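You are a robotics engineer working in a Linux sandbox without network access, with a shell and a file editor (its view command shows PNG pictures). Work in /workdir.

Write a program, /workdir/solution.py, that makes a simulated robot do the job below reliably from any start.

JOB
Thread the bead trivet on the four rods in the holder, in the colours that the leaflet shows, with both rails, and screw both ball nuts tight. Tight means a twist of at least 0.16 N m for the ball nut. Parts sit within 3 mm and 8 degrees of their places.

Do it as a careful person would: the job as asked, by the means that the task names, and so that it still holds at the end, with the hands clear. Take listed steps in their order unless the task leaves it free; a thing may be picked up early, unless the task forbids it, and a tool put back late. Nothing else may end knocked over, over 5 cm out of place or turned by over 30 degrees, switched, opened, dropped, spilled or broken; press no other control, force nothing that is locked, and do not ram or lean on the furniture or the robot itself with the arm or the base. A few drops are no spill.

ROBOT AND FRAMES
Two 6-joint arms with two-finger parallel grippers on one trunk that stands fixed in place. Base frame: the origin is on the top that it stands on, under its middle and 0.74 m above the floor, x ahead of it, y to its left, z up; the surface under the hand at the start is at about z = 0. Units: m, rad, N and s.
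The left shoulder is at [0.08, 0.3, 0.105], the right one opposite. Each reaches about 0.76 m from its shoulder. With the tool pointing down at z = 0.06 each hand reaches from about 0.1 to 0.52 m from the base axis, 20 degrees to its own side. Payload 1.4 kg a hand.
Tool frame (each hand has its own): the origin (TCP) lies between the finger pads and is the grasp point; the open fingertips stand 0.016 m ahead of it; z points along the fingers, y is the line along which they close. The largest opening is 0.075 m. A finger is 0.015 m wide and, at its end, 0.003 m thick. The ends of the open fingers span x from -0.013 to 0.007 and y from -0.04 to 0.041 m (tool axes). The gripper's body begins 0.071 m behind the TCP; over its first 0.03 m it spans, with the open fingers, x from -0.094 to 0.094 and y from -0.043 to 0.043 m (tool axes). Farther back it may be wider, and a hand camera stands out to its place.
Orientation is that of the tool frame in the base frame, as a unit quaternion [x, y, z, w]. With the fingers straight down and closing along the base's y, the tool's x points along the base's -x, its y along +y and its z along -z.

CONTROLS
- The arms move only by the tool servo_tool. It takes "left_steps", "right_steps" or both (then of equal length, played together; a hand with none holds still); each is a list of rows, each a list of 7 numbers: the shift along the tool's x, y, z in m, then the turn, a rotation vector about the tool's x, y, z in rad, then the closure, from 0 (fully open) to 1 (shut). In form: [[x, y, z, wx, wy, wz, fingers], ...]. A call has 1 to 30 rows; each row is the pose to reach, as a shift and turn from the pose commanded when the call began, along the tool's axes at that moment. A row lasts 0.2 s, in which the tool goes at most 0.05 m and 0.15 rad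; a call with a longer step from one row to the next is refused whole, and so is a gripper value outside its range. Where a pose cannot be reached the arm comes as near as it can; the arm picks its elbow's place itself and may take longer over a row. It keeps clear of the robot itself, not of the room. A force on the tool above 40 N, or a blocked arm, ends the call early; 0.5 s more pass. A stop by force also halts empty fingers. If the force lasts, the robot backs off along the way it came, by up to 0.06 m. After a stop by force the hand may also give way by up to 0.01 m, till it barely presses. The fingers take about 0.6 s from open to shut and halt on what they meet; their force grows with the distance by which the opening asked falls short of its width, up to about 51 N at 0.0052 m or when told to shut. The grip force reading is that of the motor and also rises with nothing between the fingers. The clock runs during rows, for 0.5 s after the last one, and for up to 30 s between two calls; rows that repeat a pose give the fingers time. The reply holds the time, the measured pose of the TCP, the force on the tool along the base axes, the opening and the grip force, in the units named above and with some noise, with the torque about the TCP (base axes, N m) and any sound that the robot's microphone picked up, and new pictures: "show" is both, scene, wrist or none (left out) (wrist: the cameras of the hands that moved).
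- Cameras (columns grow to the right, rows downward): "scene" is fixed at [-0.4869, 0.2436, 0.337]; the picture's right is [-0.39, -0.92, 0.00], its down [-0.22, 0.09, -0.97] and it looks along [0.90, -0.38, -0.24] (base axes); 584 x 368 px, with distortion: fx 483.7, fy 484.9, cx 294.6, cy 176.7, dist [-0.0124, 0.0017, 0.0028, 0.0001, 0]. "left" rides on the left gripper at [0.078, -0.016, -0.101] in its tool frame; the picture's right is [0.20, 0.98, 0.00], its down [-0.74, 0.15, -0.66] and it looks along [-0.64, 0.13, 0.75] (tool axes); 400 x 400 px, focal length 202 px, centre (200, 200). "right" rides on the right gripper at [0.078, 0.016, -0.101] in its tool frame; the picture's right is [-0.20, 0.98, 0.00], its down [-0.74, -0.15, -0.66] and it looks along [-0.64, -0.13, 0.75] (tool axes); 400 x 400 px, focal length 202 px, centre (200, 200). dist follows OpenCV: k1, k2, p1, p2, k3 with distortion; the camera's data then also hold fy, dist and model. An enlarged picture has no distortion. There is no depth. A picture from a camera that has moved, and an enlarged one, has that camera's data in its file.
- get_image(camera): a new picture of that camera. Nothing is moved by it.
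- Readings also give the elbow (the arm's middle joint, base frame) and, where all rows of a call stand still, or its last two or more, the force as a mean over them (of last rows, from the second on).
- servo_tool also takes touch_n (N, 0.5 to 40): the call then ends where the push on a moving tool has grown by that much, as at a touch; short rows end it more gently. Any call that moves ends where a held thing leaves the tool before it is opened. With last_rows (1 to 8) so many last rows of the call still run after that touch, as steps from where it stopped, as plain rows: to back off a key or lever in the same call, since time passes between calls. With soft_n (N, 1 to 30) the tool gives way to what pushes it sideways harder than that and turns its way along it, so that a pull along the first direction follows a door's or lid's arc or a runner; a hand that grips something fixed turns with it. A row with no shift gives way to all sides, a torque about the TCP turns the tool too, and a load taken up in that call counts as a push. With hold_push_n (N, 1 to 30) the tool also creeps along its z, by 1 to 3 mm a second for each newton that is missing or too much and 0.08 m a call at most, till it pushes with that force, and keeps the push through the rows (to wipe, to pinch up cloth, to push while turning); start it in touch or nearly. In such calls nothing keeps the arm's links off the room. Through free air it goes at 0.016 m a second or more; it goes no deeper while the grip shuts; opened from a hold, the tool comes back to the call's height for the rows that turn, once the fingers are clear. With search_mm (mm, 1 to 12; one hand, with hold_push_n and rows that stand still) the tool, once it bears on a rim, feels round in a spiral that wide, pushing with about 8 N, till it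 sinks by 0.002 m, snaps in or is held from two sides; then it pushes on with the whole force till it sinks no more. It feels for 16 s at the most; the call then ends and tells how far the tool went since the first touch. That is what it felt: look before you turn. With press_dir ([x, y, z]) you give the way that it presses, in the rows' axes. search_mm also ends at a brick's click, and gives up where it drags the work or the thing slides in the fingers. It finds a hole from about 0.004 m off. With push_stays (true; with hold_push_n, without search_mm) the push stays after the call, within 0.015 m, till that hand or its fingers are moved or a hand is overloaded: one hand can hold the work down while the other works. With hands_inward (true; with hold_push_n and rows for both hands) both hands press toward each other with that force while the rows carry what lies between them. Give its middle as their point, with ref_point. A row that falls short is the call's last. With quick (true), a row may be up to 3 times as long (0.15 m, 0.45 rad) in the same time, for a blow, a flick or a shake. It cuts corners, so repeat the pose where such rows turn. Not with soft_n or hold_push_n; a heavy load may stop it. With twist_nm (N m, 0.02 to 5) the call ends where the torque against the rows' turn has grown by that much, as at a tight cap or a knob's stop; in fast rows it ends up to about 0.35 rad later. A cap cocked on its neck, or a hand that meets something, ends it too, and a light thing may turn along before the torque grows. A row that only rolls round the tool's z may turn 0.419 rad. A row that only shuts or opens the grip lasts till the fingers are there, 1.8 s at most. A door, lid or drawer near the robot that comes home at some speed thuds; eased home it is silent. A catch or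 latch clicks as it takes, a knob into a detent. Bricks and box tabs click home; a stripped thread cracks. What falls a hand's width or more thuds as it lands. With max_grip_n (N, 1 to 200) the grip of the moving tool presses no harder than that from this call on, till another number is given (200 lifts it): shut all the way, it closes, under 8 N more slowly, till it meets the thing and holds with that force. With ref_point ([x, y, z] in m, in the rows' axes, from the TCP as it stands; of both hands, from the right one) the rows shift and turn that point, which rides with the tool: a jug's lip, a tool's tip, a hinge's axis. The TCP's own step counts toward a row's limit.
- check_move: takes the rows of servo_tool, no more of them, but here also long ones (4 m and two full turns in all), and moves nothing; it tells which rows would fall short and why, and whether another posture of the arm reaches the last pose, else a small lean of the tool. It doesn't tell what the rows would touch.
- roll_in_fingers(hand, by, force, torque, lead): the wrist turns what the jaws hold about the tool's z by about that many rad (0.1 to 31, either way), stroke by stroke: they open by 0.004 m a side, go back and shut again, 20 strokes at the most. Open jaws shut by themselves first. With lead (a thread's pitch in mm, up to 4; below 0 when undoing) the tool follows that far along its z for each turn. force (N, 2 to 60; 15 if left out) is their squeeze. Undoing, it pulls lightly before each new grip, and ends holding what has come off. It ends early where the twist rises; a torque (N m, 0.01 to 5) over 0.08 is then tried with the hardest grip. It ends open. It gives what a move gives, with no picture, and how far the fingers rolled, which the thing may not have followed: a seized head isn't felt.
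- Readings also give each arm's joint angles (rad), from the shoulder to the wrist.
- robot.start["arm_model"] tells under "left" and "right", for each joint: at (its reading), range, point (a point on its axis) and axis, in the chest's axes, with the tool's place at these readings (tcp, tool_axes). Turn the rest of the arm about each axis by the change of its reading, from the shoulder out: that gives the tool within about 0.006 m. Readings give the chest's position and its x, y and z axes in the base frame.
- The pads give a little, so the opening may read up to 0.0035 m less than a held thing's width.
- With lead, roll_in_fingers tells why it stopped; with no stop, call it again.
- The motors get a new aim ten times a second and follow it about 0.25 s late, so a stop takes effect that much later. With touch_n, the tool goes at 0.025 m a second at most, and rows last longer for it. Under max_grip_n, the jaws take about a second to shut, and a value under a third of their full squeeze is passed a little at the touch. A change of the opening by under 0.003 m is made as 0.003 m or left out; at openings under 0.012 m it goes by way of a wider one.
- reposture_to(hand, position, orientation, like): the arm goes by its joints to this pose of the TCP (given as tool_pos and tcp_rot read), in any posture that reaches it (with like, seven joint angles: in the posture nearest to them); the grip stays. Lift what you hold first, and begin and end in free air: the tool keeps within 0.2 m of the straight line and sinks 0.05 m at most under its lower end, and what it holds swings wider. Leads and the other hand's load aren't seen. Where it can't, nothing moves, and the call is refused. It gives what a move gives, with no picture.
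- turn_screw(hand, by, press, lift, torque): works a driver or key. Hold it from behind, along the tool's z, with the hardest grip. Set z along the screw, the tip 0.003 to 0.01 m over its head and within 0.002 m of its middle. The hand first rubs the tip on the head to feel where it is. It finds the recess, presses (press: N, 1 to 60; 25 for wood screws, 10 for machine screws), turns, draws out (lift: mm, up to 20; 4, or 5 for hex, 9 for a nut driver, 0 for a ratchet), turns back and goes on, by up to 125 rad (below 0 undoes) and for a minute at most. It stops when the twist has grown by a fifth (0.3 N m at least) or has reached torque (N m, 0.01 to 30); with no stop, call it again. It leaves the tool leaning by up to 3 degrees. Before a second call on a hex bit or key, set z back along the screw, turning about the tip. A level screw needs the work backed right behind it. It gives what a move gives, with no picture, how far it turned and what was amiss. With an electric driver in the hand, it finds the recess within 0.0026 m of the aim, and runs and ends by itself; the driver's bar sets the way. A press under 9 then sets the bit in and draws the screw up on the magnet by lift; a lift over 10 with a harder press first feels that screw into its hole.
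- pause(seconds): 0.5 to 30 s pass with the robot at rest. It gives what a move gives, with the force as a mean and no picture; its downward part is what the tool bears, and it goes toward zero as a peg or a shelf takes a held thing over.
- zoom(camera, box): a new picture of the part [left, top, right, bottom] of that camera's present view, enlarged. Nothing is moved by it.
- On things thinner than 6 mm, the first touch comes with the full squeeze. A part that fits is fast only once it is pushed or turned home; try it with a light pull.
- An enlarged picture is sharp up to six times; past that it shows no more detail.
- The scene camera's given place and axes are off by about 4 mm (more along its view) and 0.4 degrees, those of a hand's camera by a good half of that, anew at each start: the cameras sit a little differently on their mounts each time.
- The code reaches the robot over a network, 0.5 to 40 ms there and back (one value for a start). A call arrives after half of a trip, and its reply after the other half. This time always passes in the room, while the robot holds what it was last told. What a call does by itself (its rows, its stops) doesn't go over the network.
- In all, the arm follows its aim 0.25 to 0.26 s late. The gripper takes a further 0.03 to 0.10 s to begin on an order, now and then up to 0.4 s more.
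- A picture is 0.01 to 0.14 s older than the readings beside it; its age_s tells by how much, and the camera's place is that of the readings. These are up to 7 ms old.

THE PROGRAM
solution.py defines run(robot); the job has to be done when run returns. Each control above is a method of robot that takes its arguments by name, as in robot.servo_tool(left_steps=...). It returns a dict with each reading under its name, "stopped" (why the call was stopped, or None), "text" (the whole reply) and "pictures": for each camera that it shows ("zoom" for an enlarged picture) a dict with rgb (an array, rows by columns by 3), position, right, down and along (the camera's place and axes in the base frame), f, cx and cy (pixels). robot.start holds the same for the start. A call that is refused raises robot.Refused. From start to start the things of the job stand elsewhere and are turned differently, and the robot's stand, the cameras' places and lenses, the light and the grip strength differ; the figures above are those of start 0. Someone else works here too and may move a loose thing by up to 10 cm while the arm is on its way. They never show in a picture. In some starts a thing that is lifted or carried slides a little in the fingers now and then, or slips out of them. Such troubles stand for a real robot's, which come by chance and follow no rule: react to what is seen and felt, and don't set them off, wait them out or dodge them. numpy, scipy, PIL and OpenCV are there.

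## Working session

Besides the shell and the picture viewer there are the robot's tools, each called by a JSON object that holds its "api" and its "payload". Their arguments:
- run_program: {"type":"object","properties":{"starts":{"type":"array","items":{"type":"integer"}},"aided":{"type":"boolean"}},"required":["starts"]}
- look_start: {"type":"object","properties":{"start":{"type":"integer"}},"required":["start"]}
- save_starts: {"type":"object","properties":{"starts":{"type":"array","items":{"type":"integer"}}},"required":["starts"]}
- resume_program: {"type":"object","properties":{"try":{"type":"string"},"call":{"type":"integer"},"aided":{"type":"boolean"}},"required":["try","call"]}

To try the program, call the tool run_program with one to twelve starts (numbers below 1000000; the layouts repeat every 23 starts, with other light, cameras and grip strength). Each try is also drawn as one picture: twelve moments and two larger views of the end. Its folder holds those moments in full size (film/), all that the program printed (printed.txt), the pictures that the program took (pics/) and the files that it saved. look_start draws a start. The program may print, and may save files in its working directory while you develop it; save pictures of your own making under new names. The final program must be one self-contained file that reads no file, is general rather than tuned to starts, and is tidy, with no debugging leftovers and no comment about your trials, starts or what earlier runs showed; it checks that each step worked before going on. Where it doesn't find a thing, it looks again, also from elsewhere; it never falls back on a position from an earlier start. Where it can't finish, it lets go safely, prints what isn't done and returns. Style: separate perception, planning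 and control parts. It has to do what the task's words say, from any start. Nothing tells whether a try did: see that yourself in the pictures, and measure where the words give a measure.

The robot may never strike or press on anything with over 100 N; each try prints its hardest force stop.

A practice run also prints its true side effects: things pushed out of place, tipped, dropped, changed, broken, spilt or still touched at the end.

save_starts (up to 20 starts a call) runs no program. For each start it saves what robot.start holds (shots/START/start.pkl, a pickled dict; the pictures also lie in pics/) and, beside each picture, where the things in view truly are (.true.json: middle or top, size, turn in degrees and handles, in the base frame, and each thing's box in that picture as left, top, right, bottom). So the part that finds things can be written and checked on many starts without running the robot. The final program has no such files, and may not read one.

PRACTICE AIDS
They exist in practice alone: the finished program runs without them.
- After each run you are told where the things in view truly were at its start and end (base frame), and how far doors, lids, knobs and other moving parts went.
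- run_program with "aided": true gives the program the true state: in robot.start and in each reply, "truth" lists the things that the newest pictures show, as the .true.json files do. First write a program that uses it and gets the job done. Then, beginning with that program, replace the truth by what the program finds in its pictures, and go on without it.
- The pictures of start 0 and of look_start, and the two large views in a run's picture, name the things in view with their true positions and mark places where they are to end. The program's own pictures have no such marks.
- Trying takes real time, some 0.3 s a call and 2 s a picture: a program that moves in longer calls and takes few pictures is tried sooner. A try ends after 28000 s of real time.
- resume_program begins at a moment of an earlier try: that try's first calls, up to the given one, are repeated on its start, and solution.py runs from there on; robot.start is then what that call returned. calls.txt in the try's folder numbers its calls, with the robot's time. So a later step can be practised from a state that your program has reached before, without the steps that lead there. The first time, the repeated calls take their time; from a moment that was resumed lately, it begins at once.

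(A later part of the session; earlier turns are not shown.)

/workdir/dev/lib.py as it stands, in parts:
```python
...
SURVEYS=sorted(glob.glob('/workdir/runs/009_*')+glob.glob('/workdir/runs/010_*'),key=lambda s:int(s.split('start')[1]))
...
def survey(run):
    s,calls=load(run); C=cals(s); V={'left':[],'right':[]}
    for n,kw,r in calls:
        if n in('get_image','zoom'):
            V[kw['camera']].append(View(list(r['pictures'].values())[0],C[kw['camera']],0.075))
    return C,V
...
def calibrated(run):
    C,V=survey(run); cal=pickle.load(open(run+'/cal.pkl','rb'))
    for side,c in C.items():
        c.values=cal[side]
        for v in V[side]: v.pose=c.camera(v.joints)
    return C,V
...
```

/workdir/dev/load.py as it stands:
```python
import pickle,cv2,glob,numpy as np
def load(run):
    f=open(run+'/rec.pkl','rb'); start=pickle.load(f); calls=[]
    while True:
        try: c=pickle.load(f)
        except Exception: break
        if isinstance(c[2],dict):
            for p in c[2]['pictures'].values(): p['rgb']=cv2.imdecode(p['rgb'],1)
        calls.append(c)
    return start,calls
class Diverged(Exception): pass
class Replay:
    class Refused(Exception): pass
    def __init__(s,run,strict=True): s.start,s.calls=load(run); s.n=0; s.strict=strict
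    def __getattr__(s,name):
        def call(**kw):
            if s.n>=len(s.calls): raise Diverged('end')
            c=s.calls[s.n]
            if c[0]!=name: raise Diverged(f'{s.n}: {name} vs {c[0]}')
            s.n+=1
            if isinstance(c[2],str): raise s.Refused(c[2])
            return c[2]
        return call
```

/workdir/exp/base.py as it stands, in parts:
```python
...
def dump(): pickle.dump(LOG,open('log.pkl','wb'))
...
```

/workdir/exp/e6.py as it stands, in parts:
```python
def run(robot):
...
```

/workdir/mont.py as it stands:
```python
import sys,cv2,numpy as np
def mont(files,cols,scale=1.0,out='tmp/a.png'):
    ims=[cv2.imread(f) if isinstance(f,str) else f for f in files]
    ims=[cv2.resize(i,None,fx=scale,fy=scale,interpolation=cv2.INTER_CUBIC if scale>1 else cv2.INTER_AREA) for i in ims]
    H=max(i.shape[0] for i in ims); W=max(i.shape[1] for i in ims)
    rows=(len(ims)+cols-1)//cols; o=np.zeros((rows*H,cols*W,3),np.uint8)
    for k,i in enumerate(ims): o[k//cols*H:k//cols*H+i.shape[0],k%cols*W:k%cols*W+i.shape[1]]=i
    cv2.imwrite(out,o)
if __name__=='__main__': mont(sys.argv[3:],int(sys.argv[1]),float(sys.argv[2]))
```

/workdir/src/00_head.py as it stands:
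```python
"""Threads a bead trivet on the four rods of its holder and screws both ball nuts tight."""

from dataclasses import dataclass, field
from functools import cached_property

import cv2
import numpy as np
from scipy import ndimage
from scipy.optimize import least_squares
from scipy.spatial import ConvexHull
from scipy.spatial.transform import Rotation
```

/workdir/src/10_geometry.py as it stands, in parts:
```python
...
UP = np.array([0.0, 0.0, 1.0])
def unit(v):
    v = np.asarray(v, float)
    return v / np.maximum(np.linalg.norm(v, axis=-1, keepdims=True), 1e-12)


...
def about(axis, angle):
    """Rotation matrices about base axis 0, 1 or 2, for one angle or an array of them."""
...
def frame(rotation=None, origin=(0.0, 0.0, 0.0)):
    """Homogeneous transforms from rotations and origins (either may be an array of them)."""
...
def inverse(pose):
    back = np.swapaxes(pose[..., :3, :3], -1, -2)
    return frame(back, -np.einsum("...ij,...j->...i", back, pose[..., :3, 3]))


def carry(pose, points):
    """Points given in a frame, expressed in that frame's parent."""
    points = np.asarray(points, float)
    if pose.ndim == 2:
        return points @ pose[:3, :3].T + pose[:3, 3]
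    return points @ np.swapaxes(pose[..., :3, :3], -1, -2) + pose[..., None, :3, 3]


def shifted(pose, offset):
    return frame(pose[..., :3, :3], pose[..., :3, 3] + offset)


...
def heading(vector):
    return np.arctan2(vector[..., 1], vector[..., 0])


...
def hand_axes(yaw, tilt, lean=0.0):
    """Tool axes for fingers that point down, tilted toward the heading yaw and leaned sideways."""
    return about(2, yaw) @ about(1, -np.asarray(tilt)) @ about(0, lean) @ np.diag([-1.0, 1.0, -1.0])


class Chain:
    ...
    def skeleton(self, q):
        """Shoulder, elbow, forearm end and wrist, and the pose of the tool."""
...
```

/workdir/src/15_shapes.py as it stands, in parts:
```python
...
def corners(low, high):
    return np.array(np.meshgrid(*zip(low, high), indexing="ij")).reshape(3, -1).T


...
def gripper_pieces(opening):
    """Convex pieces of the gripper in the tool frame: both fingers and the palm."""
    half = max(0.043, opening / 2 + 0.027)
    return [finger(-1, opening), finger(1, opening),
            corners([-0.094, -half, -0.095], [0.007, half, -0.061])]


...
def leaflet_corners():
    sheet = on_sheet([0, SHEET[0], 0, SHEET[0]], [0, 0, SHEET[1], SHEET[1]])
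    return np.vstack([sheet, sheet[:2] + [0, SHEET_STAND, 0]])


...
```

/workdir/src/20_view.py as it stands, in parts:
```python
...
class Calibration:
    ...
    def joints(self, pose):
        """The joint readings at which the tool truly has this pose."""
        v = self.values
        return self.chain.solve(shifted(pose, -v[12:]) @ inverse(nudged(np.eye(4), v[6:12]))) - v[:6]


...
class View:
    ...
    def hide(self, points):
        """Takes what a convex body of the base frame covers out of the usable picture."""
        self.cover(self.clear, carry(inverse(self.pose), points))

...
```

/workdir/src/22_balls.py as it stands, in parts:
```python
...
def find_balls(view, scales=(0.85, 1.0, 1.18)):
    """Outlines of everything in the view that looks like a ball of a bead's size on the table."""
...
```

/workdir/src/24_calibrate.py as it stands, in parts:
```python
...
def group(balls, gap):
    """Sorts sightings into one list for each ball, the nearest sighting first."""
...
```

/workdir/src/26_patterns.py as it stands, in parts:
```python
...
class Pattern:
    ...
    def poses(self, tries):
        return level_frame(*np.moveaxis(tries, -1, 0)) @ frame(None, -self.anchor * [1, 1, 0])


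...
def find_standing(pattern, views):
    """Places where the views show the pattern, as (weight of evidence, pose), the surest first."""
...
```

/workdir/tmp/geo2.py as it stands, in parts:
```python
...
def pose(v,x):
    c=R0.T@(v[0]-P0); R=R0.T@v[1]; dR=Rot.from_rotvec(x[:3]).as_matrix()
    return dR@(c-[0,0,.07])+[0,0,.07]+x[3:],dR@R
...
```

View /workdir/tmp/a.png

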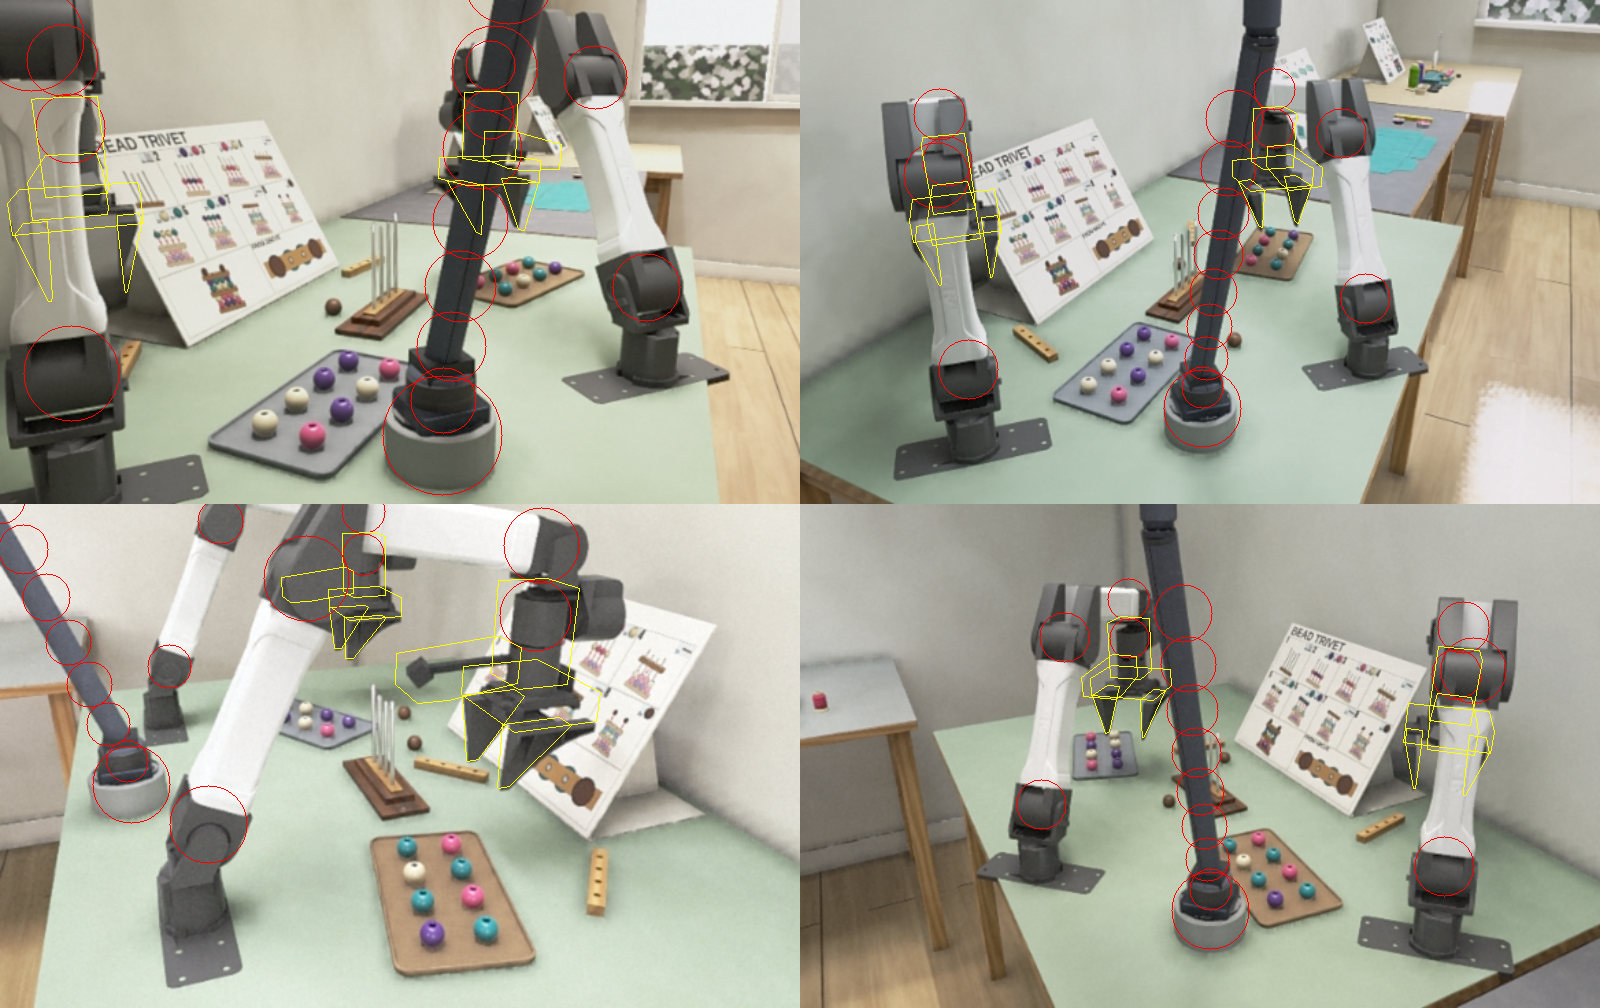

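```bash
cd /workdir && export PYTHONPATH=$PYTHONPATH:/workdir
cat > src/30_scene.py <<'E'


# ---------------------------------------------------------------- what stands on the table

@dataclass(eq=False)
class Part:
    """A bead, nut or rail; its frame lies in the middle of its underside."""
    kind: str
    pose: np.ndarray

    @property
    def place(self):
        return self.pose[:3, 3]


def middle_of(kind):
    return np.array([0, 0, {"rail": RAIL[2] / 2, "nut": NUT_DEPTH}.get(kind, BEAD_HEIGHT / 2)])


def height_of(kind):
    return {"rail": RAIL[2], "nut": NUT_DEPTH + NUT_RADIUS}.get(kind, BEAD_HEIGHT)


def width_of(kind):
    return {"rail": RAIL[1], "nut": 2 * NUT_RADIUS}.get(kind, 2 * BEAD_RADIUS)


@dataclass
class Scene:
    holder: np.ndarray
    leaflet: np.ndarray
    loose: list
    threaded: list = field(default_factory=list)

    def tops(self):
        """Height of the stack on each rod."""
        return np.array([SOCKET[2] + sum(height_of(kind) for kind, rods in self.threaded if rod in rods)
                         for rod in range(4)])

    def stack(self):
        """The threaded parts in the holder's frame."""
        tops, parts = np.full(4, SOCKET[2]), []
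        for kind, rods in self.threaded:
            parts.append(Part(kind, frame(None, [ROD_TIPS[rods, 0].mean(), 0, tops[rods].max()])))
            tops[rods] += height_of(kind)
        return parts
E
cat > src/40_space.py <<'E'


# ======================================================================================
# Planning
# ======================================================================================

def beaded(start, end, radius, spacing):
    """A capsule as a row of spheres (x, y, z, radius)."""
    count = int(np.linalg.norm(np.subtract(end, start)) / spacing) + 2
    return np.c_[np.linspace(start, end, count), np.full(count, radius)]


def moved(pose, spheres):
    return np.c_[carry(pose, spheres[:, :3]), spheres[:, 3]]


def part_spheres(kind):
    if kind == "rail":
        return np.vstack([beaded([-0.052, y, 0.007], [0.052, y, 0.007], 0.0075, 0.007) for y in (-0.002, 0.002)])
    return np.array([[*middle_of(kind), width_of(kind) / 2]])


def holder_spheres():
    rods = [beaded(tip * [1, 1, 0], tip - [0, 0, 0.002], ROD_RADIUS, 0.003) for tip in ROD_TIPS]
    plate = [beaded([-0.091, y, 0.005], [0.091, y, 0.005], 0.006, 0.007) for y in (-0.029, 0.029)]
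    ends = [beaded([x, -0.029, 0.005], [x, 0.029, 0.005], 0.006, 0.007) for x in (-0.091, 0.091)]
    socket = [beaded([-0.064, y, 0.016], [0.064, y, 0.016], 0.009, 0.008) for y in (-0.011, 0.011)]
    return np.vstack(rods + plate + ends + socket)


def link_spheres(calibration, q):
    """Spheres round an arm's elbow, forearm and wrist motors, for an array of postures."""
    points = calibration.chain.skeleton(q + calibration.values[:6])[0] + calibration.values[12:]
    shoulder, elbow, forearm, wrist = np.moveaxis(points, -2, 0)
    outward = unit(np.cross(np.cross(forearm - wrist, forearm - elbow), forearm - wrist))
    links = [shoulder + t * (elbow - shoulder) for t in (0.5, 0.75, 1.0)]
    links += [elbow + t * (forearm - elbow) for t in (0.25, 0.5, 0.75, 1.0)]
    return np.stack(links + [forearm + 0.04 * outward, wrist + 0.045 * outward], -2), 0.042


@lru_cache
def hand_hulls(opening):
    """Corner points and face planes of the gripper's convex pieces, the camera included."""
    motor = corners([-0.075, -0.031, -0.2], [-0.013, 0.031, -0.095])
    camera = np.vstack([corners([0.07, -0.032, -0.125], [0.102, 0.032, -0.095]),
                        corners([-0.015, -0.025, -0.135], [-0.01, 0.025, -0.1])])
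    return [(piece, np.unique(ConvexHull(piece).equations.round(6), axis=0))
            for piece in gripper_pieces(opening) + [motor, camera]]


MAST = np.vstack([[0, 0, 0.025, 0.058], beaded([0, 0, 0.07], [-0.17, 0, 0.47], 0.036, 0.03)])


class Space:
    """What one arm has to keep clear of."""

    def __init__(self, scene, calibration, other, other_joints, without=()):
        self.calibration = calibration
        leaflet = carry(scene.leaflet, leaflet_corners())
        rims = [beaded(leaflet[a], leaflet[b], 0.004, 0.012)
                for a, b in ((0, 1), (0, 2), (1, 3), (2, 3), (2, 4), (3, 5))]
        parts = [moved(p.pose, part_spheres(p.kind)) for p in scene.loose if p not in without]
        parts += [moved(scene.holder @ p.pose, part_spheres(p.kind)) for p in scene.stack()]
        feet = [beaded(c.chain.foot, c.chain.foot + [0, 0, 0.11], 0.055, 0.03) for c in (calibration, other)]
        links, radius = link_spheres(other, other_joints)
        hand = carry(other.tool(other_joints), np.vstack([piece for piece, _ in hand_hulls(FULL_OPENING)]))
        self.spheres = np.vstack([moved(scene.holder, holder_spheres()), MAST, *rims, *parts, *feet,
                                  np.c_[links, np.full(len(links), radius)], np.c_[hand, np.full(len(hand), 0.035)]])
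        self.easel = ConvexHull(leaflet).equations
        self.back = scene.holder[:3, 1] * np.sign(scene.holder[:3, 1] @ scene.leaflet[:3, 1])
        self.wall = max([(leaflet @ self.back).max()] + [p.place @ self.back + 0.09 for p in scene.loose])

    def clearance(self, q, opening, load=None, floor=0.0, fingertips=0.0):
        """Least distance to anything, per posture; load holds the spheres of a carried part."""
        q = np.reshape(q, (-1, 6))
        return np.concatenate([self.measure(q[k:k + 200], round(opening, 3), load, floor, fingertips)
                               for k in range(0, len(q), 200)] or [np.zeros(0)])

    def measure(self, q, opening, load, floor, fingertips):
        tool, hulls = self.calibration.tool(q), hand_hulls(opening)
        middles, radius = link_spheres(self.calibration, q)
        radii = np.full(middles.shape[1], radius)
        if load is not None:
            middles, radii = np.hstack([middles, carry(tool, load[:, :3])]), np.r_[radii, load[:, 3]]
        gaps = cdist(middles.reshape(-1, 3), self.spheres[:, :3]) - self.spheres[:, 3]
        least = (gaps.min(1).reshape(len(q), -1) - radii).min(1)

        vertices = np.vstack([piece for piece, _ in hulls])
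        points, radii = np.hstack([middles, carry(tool, vertices)]), np.r_[radii, np.zeros(len(vertices))]
        above = points[..., 2] - floor + np.r_[np.zeros(middles.shape[1]), fingertips * (vertices[:, 2] > -0.02)]
        off_easel = (points @ self.easel[:, :3].T + self.easel[:, 3]).max(-1)
        least = np.minimum(least, (np.minimum.reduce([above, off_easel, self.wall - points @ self.back]) - radii).min(1))

        local = carry(inverse(tool), self.spheres[:, :3])
        for piece, planes in hulls:
            reach = np.linalg.norm(piece - piece.mean(0), axis=1).max() + self.spheres[:, 3] + 0.04
            posture, sphere = np.nonzero(((local - piece.mean(0)) ** 2).sum(-1) < reach ** 2)
            gaps = (local[posture, sphere] @ planes[:, :3].T + planes[:, 3]).max(1) - self.spheres[sphere, 3]
            np.minimum.at(least, posture, gaps)
        return np.minimum(least, 0.04)


JOINT_WEIGHTS = np.array([1.0, 1.0, 0.8, 0.5, 0.5, 0.3])
TUCKED = np.array([0.0, -0.35, 1.75, 1.15, np.pi / 2, 0.0])


def between(start, goal, step):
    count = int(np.ceil(np.abs((goal - start) * JOINT_WEIGHTS).max() / step)) + 1
    return np.linspace(start, goal, max(count, 2))


def find_route(space, start, goal, opening, load=None):
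    """Postures through which the arm gets from start to goal with room to spare, or None."""
    def room(q):
        return space.clearance(q, opening, load, floor=0.02)

    ends = np.array([start, goal])
    end_room, end_places = room(ends), space.calibration.tool(ends)[:, :3, 3]

    def free(q):
        away = cdist(space.calibration.tool(q)[:, :3, 3], end_places)
        return room(q) >= np.minimum((end_room - 0.002 + 0.15 * away).min(1), 0.024)

    if free(between(start, goal, 0.02)).all():
        return [goal]
    random, chain = np.random.default_rng(0), space.calibration.chain
    for count in (120, 400):
        nodes = start + np.clip(random.uniform(-0.4, 1.4, (count, 1)), 0, 1) * (goal - start)
        pull = random.uniform(0, 1, (count, 1)) ** 1.5 * random.uniform(0.3, 1.3, (count, 6)) * [0, 1, 1, 1, 1, 0.5]
        nodes += pull * (TUCKED - nodes) + random.normal(0, 0.2, (count, 6)) * random.uniform(0, 1, (count, 1))
        nodes = nodes[chain.slack(nodes) > 0.04]
        nodes = np.vstack([ends, nodes[free(nodes)]])
        lengths = cdist(nodes * JOINT_WEIGHTS, nodes * JOINT_WEIGHTS) + 0.08
        lengths[0, 1] = lengths[1, 0] = 0.0
        passed = set()
        for _ in range(4 * count):
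            before = dijkstra(lengths, indices=0, return_predecessors=True)[1]
            if before[1] < 0:
                break
            path = [1]
            while path[0]:
                path.insert(0, before[path[0]])
            for a, b in zip(path, path[1:]):
                if (a, b) not in passed and not free(between(nodes[a], nodes[b], 0.02)).all():
                    lengths[a, b] = lengths[b, a] = 0.0
                    break
                passed.add((a, b))
            else:
                return list(nodes[path[1:]])
    return None
E
python3 - <<'E'
s=open('src/00_head.py').read()
s=s.replace("import cached_property\n","import cached_property, lru_cache\n").replace("from scipy.spatial import ConvexHull\n","from scipy.sparse.csgraph import dijkstra\nfrom scipy.spatial import ConvexHull\nfrom scipy.spatial.distance import cdist\n")
open('src/00_head.py','w').write(s)
E
cat > src/42_grasps.py <<'E'


# ---------------------------------------------------------------- grips, and where they work

STANDOFF, HOVER, SUNK = 0.045, 0.014, 0.012
YAWS = np.radians(np.arange(0, 360, 10))


@dataclass
class Grip:
    """A way of holding a part: its pose in the tool's frame, and how much it is disliked."""
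    hold: np.ndarray
    cost: float
    square: bool = True


def make_grip(kind, tilt, lean=0, skew=0, offset=0.0):
    axes = hand_axes(*np.radians([skew, tilt, lean]))
    pinch = [-0.002, 0, 0.014 if kind == "rail" else 0.010]
    tool = frame(axes, middle_of(kind) + [offset, 0, 0.001 * (kind == "rail")] - axes @ pinch)
    cost = (abs(tilt - 20) / 20) ** 2 + abs(lean) / 6 + abs(skew) / 12 + abs(offset) / 0.03
    return Grip(inverse(tool), cost, not (lean or skew or offset))


@lru_cache
def grips(kind):
    tilts = (-30, -15, 0, 10, 15, 20, 25, 30, 35, 40)
    found = [make_grip(kind, tilt) for tilt in tilts]
    if kind == "rail":
        found += [make_grip(kind, tilt, lean, skew, offset) for tilt in (0, 20, 35) for lean in (-14, 0, 14)
                  for skew in (-22, 0, 22) for offset in (-0.04, 0.0, 0.04) if lean or skew or offset]
    return found


def approach_opening(kind):
    return width_of(kind) + 0.022


def release_opening(kind):
    return width_of(kind) + 0.007


def turned(kind, pose):
    """The poses in which a part is as good as in this one."""
    return pose @ frame(about(2, np.array([0, np.pi]) if kind == "rail" else YAWS))


def withdrawn(tool, distance):
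    return tool @ frame(None, np.multiply.outer(distance, -UP))


@dataclass
class Option:
    grip: Grip
    tool: np.ndarray
    cost: float


def rate(space, poses, choices, path, room, least, enough):
    """Options for every grip at every pose whose path is in reach and clear."""
    tools = (poses[None] @ inverse(np.array([grip.hold for grip in choices]))[:, None]).reshape(-1, 4, 4)
    q = space.calibration.joints(path(tools[:, None]))
    slack = space.calibration.chain.slack(q).min(1)
    usable = np.nonzero(slack > 0.05)[0]
    if not len(usable):
        return []
    gaps = room(q[usable]).reshape(len(usable), -1).min(1)
    strain = 0.6 * (q[usable, 0, 4] - np.pi / 2) ** 2 + 0.3 * q[usable, 0, 5] ** 2 + 0.05 / slack[usable]
    costs = strain + 4 * np.clip((enough - gaps) / (enough - least), 0, 1) ** 2
    return [Option(choices[k // len(poses)], tools[k], cost + choices[k // len(poses)].cost)
            for k, cost, gap in zip(usable, costs, gaps) if gap > least]


def table_options(space, part, choices):
    """Ways to take a part from the table, or to set it down there."""
    return rate(space, turned(part.kind, part.pose), choices,
                lambda tools: withdrawn(tools, np.array([0, 0.5, 1]) * STANDOFF),
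                lambda q: space.clearance(q, approach_opening(part.kind), fingertips=0.02), 0.005, 0.016)


def rod_options(space, holder, kind, rods):
    """Ways to bring a part over its rods and down onto them."""
    mouth = holder @ frame(None, ROD_TIPS[rods].mean(0) * [1, 1, 0] + ROD_TIPS[rods].max(0) * UP)
    depth = 0.022 if kind == "rail" else SUNK

    def path(tools):
        down = shifted(tools, np.multiply.outer([0, HOVER + 0.006, -depth], UP))
        return np.hstack([down, withdrawn(down[:, 2:], np.array([0.015, 0.03]))])

    return rate(space, turned(kind, mouth), [grip for grip in grips(kind) if grip.square], path,
                lambda q: space.clearance(q, release_opening(kind)), 0.002, 0.007)
E
cat >> dev/lib.py <<'E'
def build_scene(run):
    import os
    C,V=calibrated(run); views=V['left']+V['right']
    if os.path.exists(run+'/scene.pkl'):
        H,L,P=pickle.load(open(run+'/scene.pkl','rb')); return C,V,Scene(H,L,[Part(*p) for p in P])
    L=find_standing(LEAFLET_PATTERN,views)[0][1]; H=find_standing(HOLDER_PATTERN,views)[0][1]
    for v in views: v.hide(carry(L,leaflet_corners()))
    P=[('rail',T) for s,T in find_standing(RAIL_PATTERN,views)[:2]]
    G=group([b for v in views for b in find_balls(v) if abs(b.excess)<.15],.03)
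    for k in COLOURS+('nut',):
        for g in sorted([g for g in G if g[0].kind==k],key=lambda g:-sum(b.support/b.distance**2 for b in g))[:2 if k=='nut' else 4]:
            P.append((k,frame(None,g[0].place-middle_of(k))))
    pickle.dump((H,L,P),open(run+'/scene.pkl','wb')); return C,V,Scene(H,L,[Part(*p) for p in P])
def tilt_of(g): return int(round(np.degrees(np.arctan2(inverse(g.hold)[0,2],-inverse(g.hold)[2,2]))))
E
cat > tmp/t.py <<'E'
from dev.lib import *
from multiprocessing import Pool
cv2.setNumThreads(1)
def job(run):
  C,V,S=build_scene(run); out=run[-7:]+' n%d'%len(S.loose); t=time.time()
  sp=lambda side,w=(): Space(S,C[side],C['left' if side=='right' else 'right'],TUCKED,w)
  pl={}
  for side in C:
    S.threaded=[('pink',[r]) for r in range(4)]*2+[('rail',[0,1,2,3])]+[('pink',[r]) for r in range(4)]+[('pink',[1])]
    pl[side,'bead']={tilt_of(o.grip) for o in rod_options(sp(side),S.holder,'pink',[2])}
    S.threaded+=[('pink',[r]) for r in (0,2,3)]
    pl[side,'rail']={tilt_of(o.grip) for o in rod_options(sp(side),S.holder,'rail',[0,1,2,3])}
    out+=' '+side[0]+' bead '+str(sorted(pl[side,'bead']))+' rail '+str(sorted(pl[side,'rail']))
  S.threaded=[]
  for p in S.loose:
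    O={side:table_options(sp(side,[p]),p,grips(p.kind)) for side in C}
    T={side:sorted({tilt_of(o.grip) for o in O[side] if o.grip.square}) for side in C}
    d=any(set(T[side])&pl[side,'rail' if p.kind=='rail' else 'bead'] for side in C)
    if not d or p.kind=='nut': out+='\n   %s %s %.0f %s n=%s'%(p.kind,p.place[:2].round(2),np.degrees(heading(p.pose[:3,0])),[(t[0],t[-1]) if t else None for t in T.values()],[len(o) for o in O.values()])
  return out+' t%.1f'%(time.time()-t)
if __name__=='__main__': print('\n'.join(Pool(2).map(job,SURVEYS)))
E
OMP_NUM_THREADS=1 python3 tmp/t.py
```

```text
_start0 n20 l bead [25, 30, 35, 40] rail [] r bead [-30, -15, 10, 15, 20, 25, 30, 35, 40] rail []
   rail [0.3  0.27] 167 [(15, 25), None] n=[30, 0]
   rail [ 0.6  -0.16] 129 [None, (-30, 40)] n=[0, 33]
   nut [ 0.25 -0.16] 0 [(-30, 40), (-30, 40)] n=[55, 181]
   nut [ 0.39 -0.03] 0 [(10, 40), (-30, 40)] n=[37, 60] t2.6
_start2 n20 l bead [-30, 20, 25, 30, 35, 40] rail [] r bead [-30, -15, 15, 20, 25, 30, 35, 40] rail [-30, -15]
   rail [0.49 0.24] 99 [(-30, 40), None] n=[96, 0]
   nut [ 0.43 -0.25] 0 [None, (-30, 40)] n=[0, 143]
   nut [ 0.43 -0.11] 0 [(-30, 40), (-30, 40)] n=[18, 60] t2.9
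_start4 n20 l bead [30, 35, 40] rail [] r bead [-30, -15, 10, 15, 20, 25, 30, 35, 40] rail []
   rail [0.37 0.  ] 130 [(10, 40), (-15, 40)] n=[36, 44]
   rail [ 0.65 -0.14] 152 [None, None] n=[0, 7]
   nut [ 0.29 -0.16] 0 [(-30, 40), (-30, 40)] n=[24, 172]
   nut [0.24 0.13] 0 [(-30, 40), (-30, 40)] n=[131, 101] t2.4
_start7 n20 l bead [30, 35, 40] rail [] r bead [-30, -15, 10, 15, 20, 25, 30, 35, 40] rail []
   rail [0.28 0.14] 171 [(-15, 30), None] n=[70, 43]
   rail [ 0.61 -0.28] 22 [None, (20, 35)] n=[0, 42]
   nut [ 0.31 -0.19] 0 [(35, 40), (-30, 40)] n=[11, 187]
   nut [ 0.26 -0.12] 0 [(-30, 40), (-30, 40)] n=[80, 175] t3.7
_start8 n20 l bead [25, 30, 35, 40] rail [] r bead [-30, -15, 15, 20, 25, 30, 35, 40] rail []
   rail [0.25 0.18] 114 [(-30, 40), (25, 40)] n=[76, 37]
   rail [ 0.25 -0.21] 164 [None, (-30, 40)] n=[11, 83]
   nut [ 0.2  -0.12] 0 [(-30, 40), (-30, 40)] n=[131, 181]
   nut [ 0.44 -0.45] 0 [None, (-30, 40)] n=[0, 190] t2.3
_start9 n20 l bead [25, 30, 35, 40] rail [] r bead [-30, -15, 10, 15, 20, 25, 30, 35, 40] rail []
   rail [0.26 0.26] 67 [(-30, 40), None] n=[64, 2]
   rail [ 0.6  -0.32] 101 [None, None] n=[0, 37]
   nut [ 0.24 -0.1 ] 0 [(-30, 40), (-30, 40)] n=[125, 179]
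   nut [ 0.45 -0.08] 0 [(20, 40), (-30, 40)] n=[25, 73] t2.7
start11 n20 l bead [-30, -15, 15, 20, 25, 30, 35, 40] rail [-30] r bead [40] rail []
   rail [ 0.17 -0.15] 67 [(10, 40), (-30, 0)] n=[55, 37]
   nut [0.4  0.06] 0 [None, (35, 35)] n=[0, 1]
   nut [ 0.43 -0.  ] 0 [(-30, 40), (-15, 40)] n=[86, 89] t2.6
start12 n20 l bead [25, 30, 35, 40] rail [] r bead [-30, -15, 15, 20, 25, 30, 35, 40] rail []
   rail [0.32 0.14] 143 [(-15, 40), None] n=[62, 42]
   rail [ 0.46 -0.05] 90 [None, (-30, 35)] n=[12, 40]
   nut [0.29 0.27] 0 [(-30, 40), None] n=[119, 0]
   nut [0.42 0.04] 0 [(-15, 40), (-30, 40)] n=[73, 66] t2.5
start15 n20 l bead [-30, -15, 15, 20, 25, 30, 35, 40] rail [] r bead [40] rail []
   rail [0.63 0.26] 127 [(35, 35), None] n=[25, 0]
   rail [ 0.27 -0.14] 16 [None, (-15, 40)] n=[49, 77]
   nut [ 0.41 -0.06] 0 [(-30, 40), (-30, 40)] n=[80, 93]
   nut [0.47 0.08] 0 [(-30, 40), (25, 40)] n=[65, 20] t2.2
start16 n20 l bead [25, 30, 35, 40] rail [] r bead [-30, -15, 20, 25, 30, 35, 40] rail []
   rail [0.26 0.15] 81 [(-30, 40), (20, 40)] n=[107, 46]
   rail [ 0.67 -0.25] 28 [None, (40, 40)] n=[0, 13]
   nut [ 0.38 -0.19] 0 [(40, 40), (-30, 40)] n=[1, 106]
   nut [ 0.55 -0.14] 0 [None, (-30, 40)] n=[0, 53] t2.1
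start18 n20 l bead [-30, 20, 25, 30, 35, 40] rail [] r bead [-30, -15, 10, 15, 20, 25, 30, 35, 40] rail [-30]
   rail [ 0.48 -0.39] 169 [None, (0, 35)] n=[0, 75]
   rail [0.55 0.23] 59 [(15, 15), None] n=[30, 0]
   nut [ 0.23 -0.16] 0 [(-30, 40), (-30, 40)] n=[60, 173]
   nut [ 0.21 -0.07] 0 [(-30, 40), (-30, 40)] n=[152, 169] t2.1
start19 n20 l bead [-30, 25, 30, 35, 40] rail [] r bead [-30, -15, 10, 15, 20, 25, 30, 35, 40] rail [-30]
   rail [ 0.15 -0.04] 104 [(0, 40), (-15, 40)] n=[76, 84]
   nut [ 0.22 -0.05] 0 [(-30, 40), (-30, 40)] n=[168, 171]
   nut [0.45 0.09] 0 [(-30, 40), (25, 40)] n=[131, 30] t2.0
```

```bash
cd /workdir && export PYTHONPATH=$PYTHONPATH:/workdir && cat > tmp/t2.py <<'E'
from dev.lib import *
for run,side in [(SURVEYS[0],'left'),(SURVEYS[1],'left'),(SURVEYS[1],'right')]:
  C,V,S=build_scene(run)
  S.threaded=[('pink',[r]) for r in range(4)]*2+[('rail',[0,1,2,3])]+[('pink',[r]) for r in range(4)]*2
  sp=Space(S,C[side],C['left' if side=='right' else 'right'],TUCKED)
  for g in grips('rail')[:10]:
    for P in turned('rail',S.holder@frame(None,[0,0,.148])):
        T=shifted(P@inverse(g.hold),np.multiply.outer([0.02,0,-.022],UP)); q=C[side].joints(T); sl=C[side].chain.slack(q)
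        if sl.max()>0: print(side,tilt_of(g),sl.round(2),(sp.clearance(np.nan_to_num(q),.025)*1e3).round(1),q[1].round(2))
E
python3 tmp/t2.py
```

```text
left 25 [-1.    0.2   0.37] [29.3  9.5 -0. ] [0.94 0.82 0.51 1.33 1.64 0.12]
left 30 [0.34 0.46 0.57] [22.5  9.5 -0. ] [0.94 0.63 0.88 1.07 1.65 0.11]
left 35 [0.56 0.66 0.75] [21.7 10.2  0.5] [0.95 0.51 1.1  0.88 1.67 0.11]
left 40 [0.75 0.83 0.92] [23.7 10.9  1.1] [0.95 0.42 1.29 0.7  1.68 0.11]
left 20 [-1.    0.07  0.22] [29.7  9.5  0. ] [ 0.93  0.78  0.55  1.47  1.33 -0.65]
left 25 [0.14 0.27 0.38] [25.1  9.5 -0. ] [ 0.9   0.63  0.83  1.27  1.28 -0.65]
left 30 [0.33 0.43 0.53] [22.5  9.5  0. ] [ 0.88  0.52  1.03  1.11  1.22 -0.65]
left 35 [0.48 0.57 0.67] [21.7 10.2  0.5] [ 0.86  0.43  1.19  0.96  1.16 -0.64]
left 40 [0.63 0.72 0.8 ] [23.7 10.9  1.1] [ 0.84  0.36  1.33  0.82  1.1  -0.63]
right -30 [0.19 0.19 0.19] [33.4 15.   5.1] [0.29 0.14 1.7  1.15 1.03 1.87]
right -15 [0.11 0.11 0.11] [31.2 15.5  5.6] [0.4  0.21 1.5  1.33 1.29 1.95]
right 0 [-0.1  -0.01  0.01] [28.5 14.5  4.5] [0.52 0.34 1.27 1.54 1.53 2.05]
right 10 [-0.11 -0.01  0.09] [31.6 11.9  1.9] [ 0.65  0.42  1.14  1.54  1.45 -0.97]
right 15 [-0.03  0.07  0.16] [29.7 10.3  0.4] [ 0.61  0.36  1.23  1.47  1.37 -1.  ]
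right 20 [0.05 0.13 0.23] [27.5  9.5 -0. ] [ 0.57  0.3   1.31  1.4   1.3  -1.02]
right 25 [0.11 0.2  0.29] [25.1  9.5  0. ] [ 0.54  0.25  1.39  1.33  1.22 -1.05]
right 30 [0.18 0.27 0.36] [22.5  9.5  0. ] [ 0.5   0.21  1.46  1.27  1.13 -1.07]
right 35 [0.25 0.33 0.42] [21.7 10.2  0.5] [ 0.46  0.17  1.53  1.21  1.05 -1.09]
right 40 [0.31 0.39 0.48] [23.7 10.9  1.1] [ 0.42  0.14  1.6   1.15  0.96 -1.11]
```

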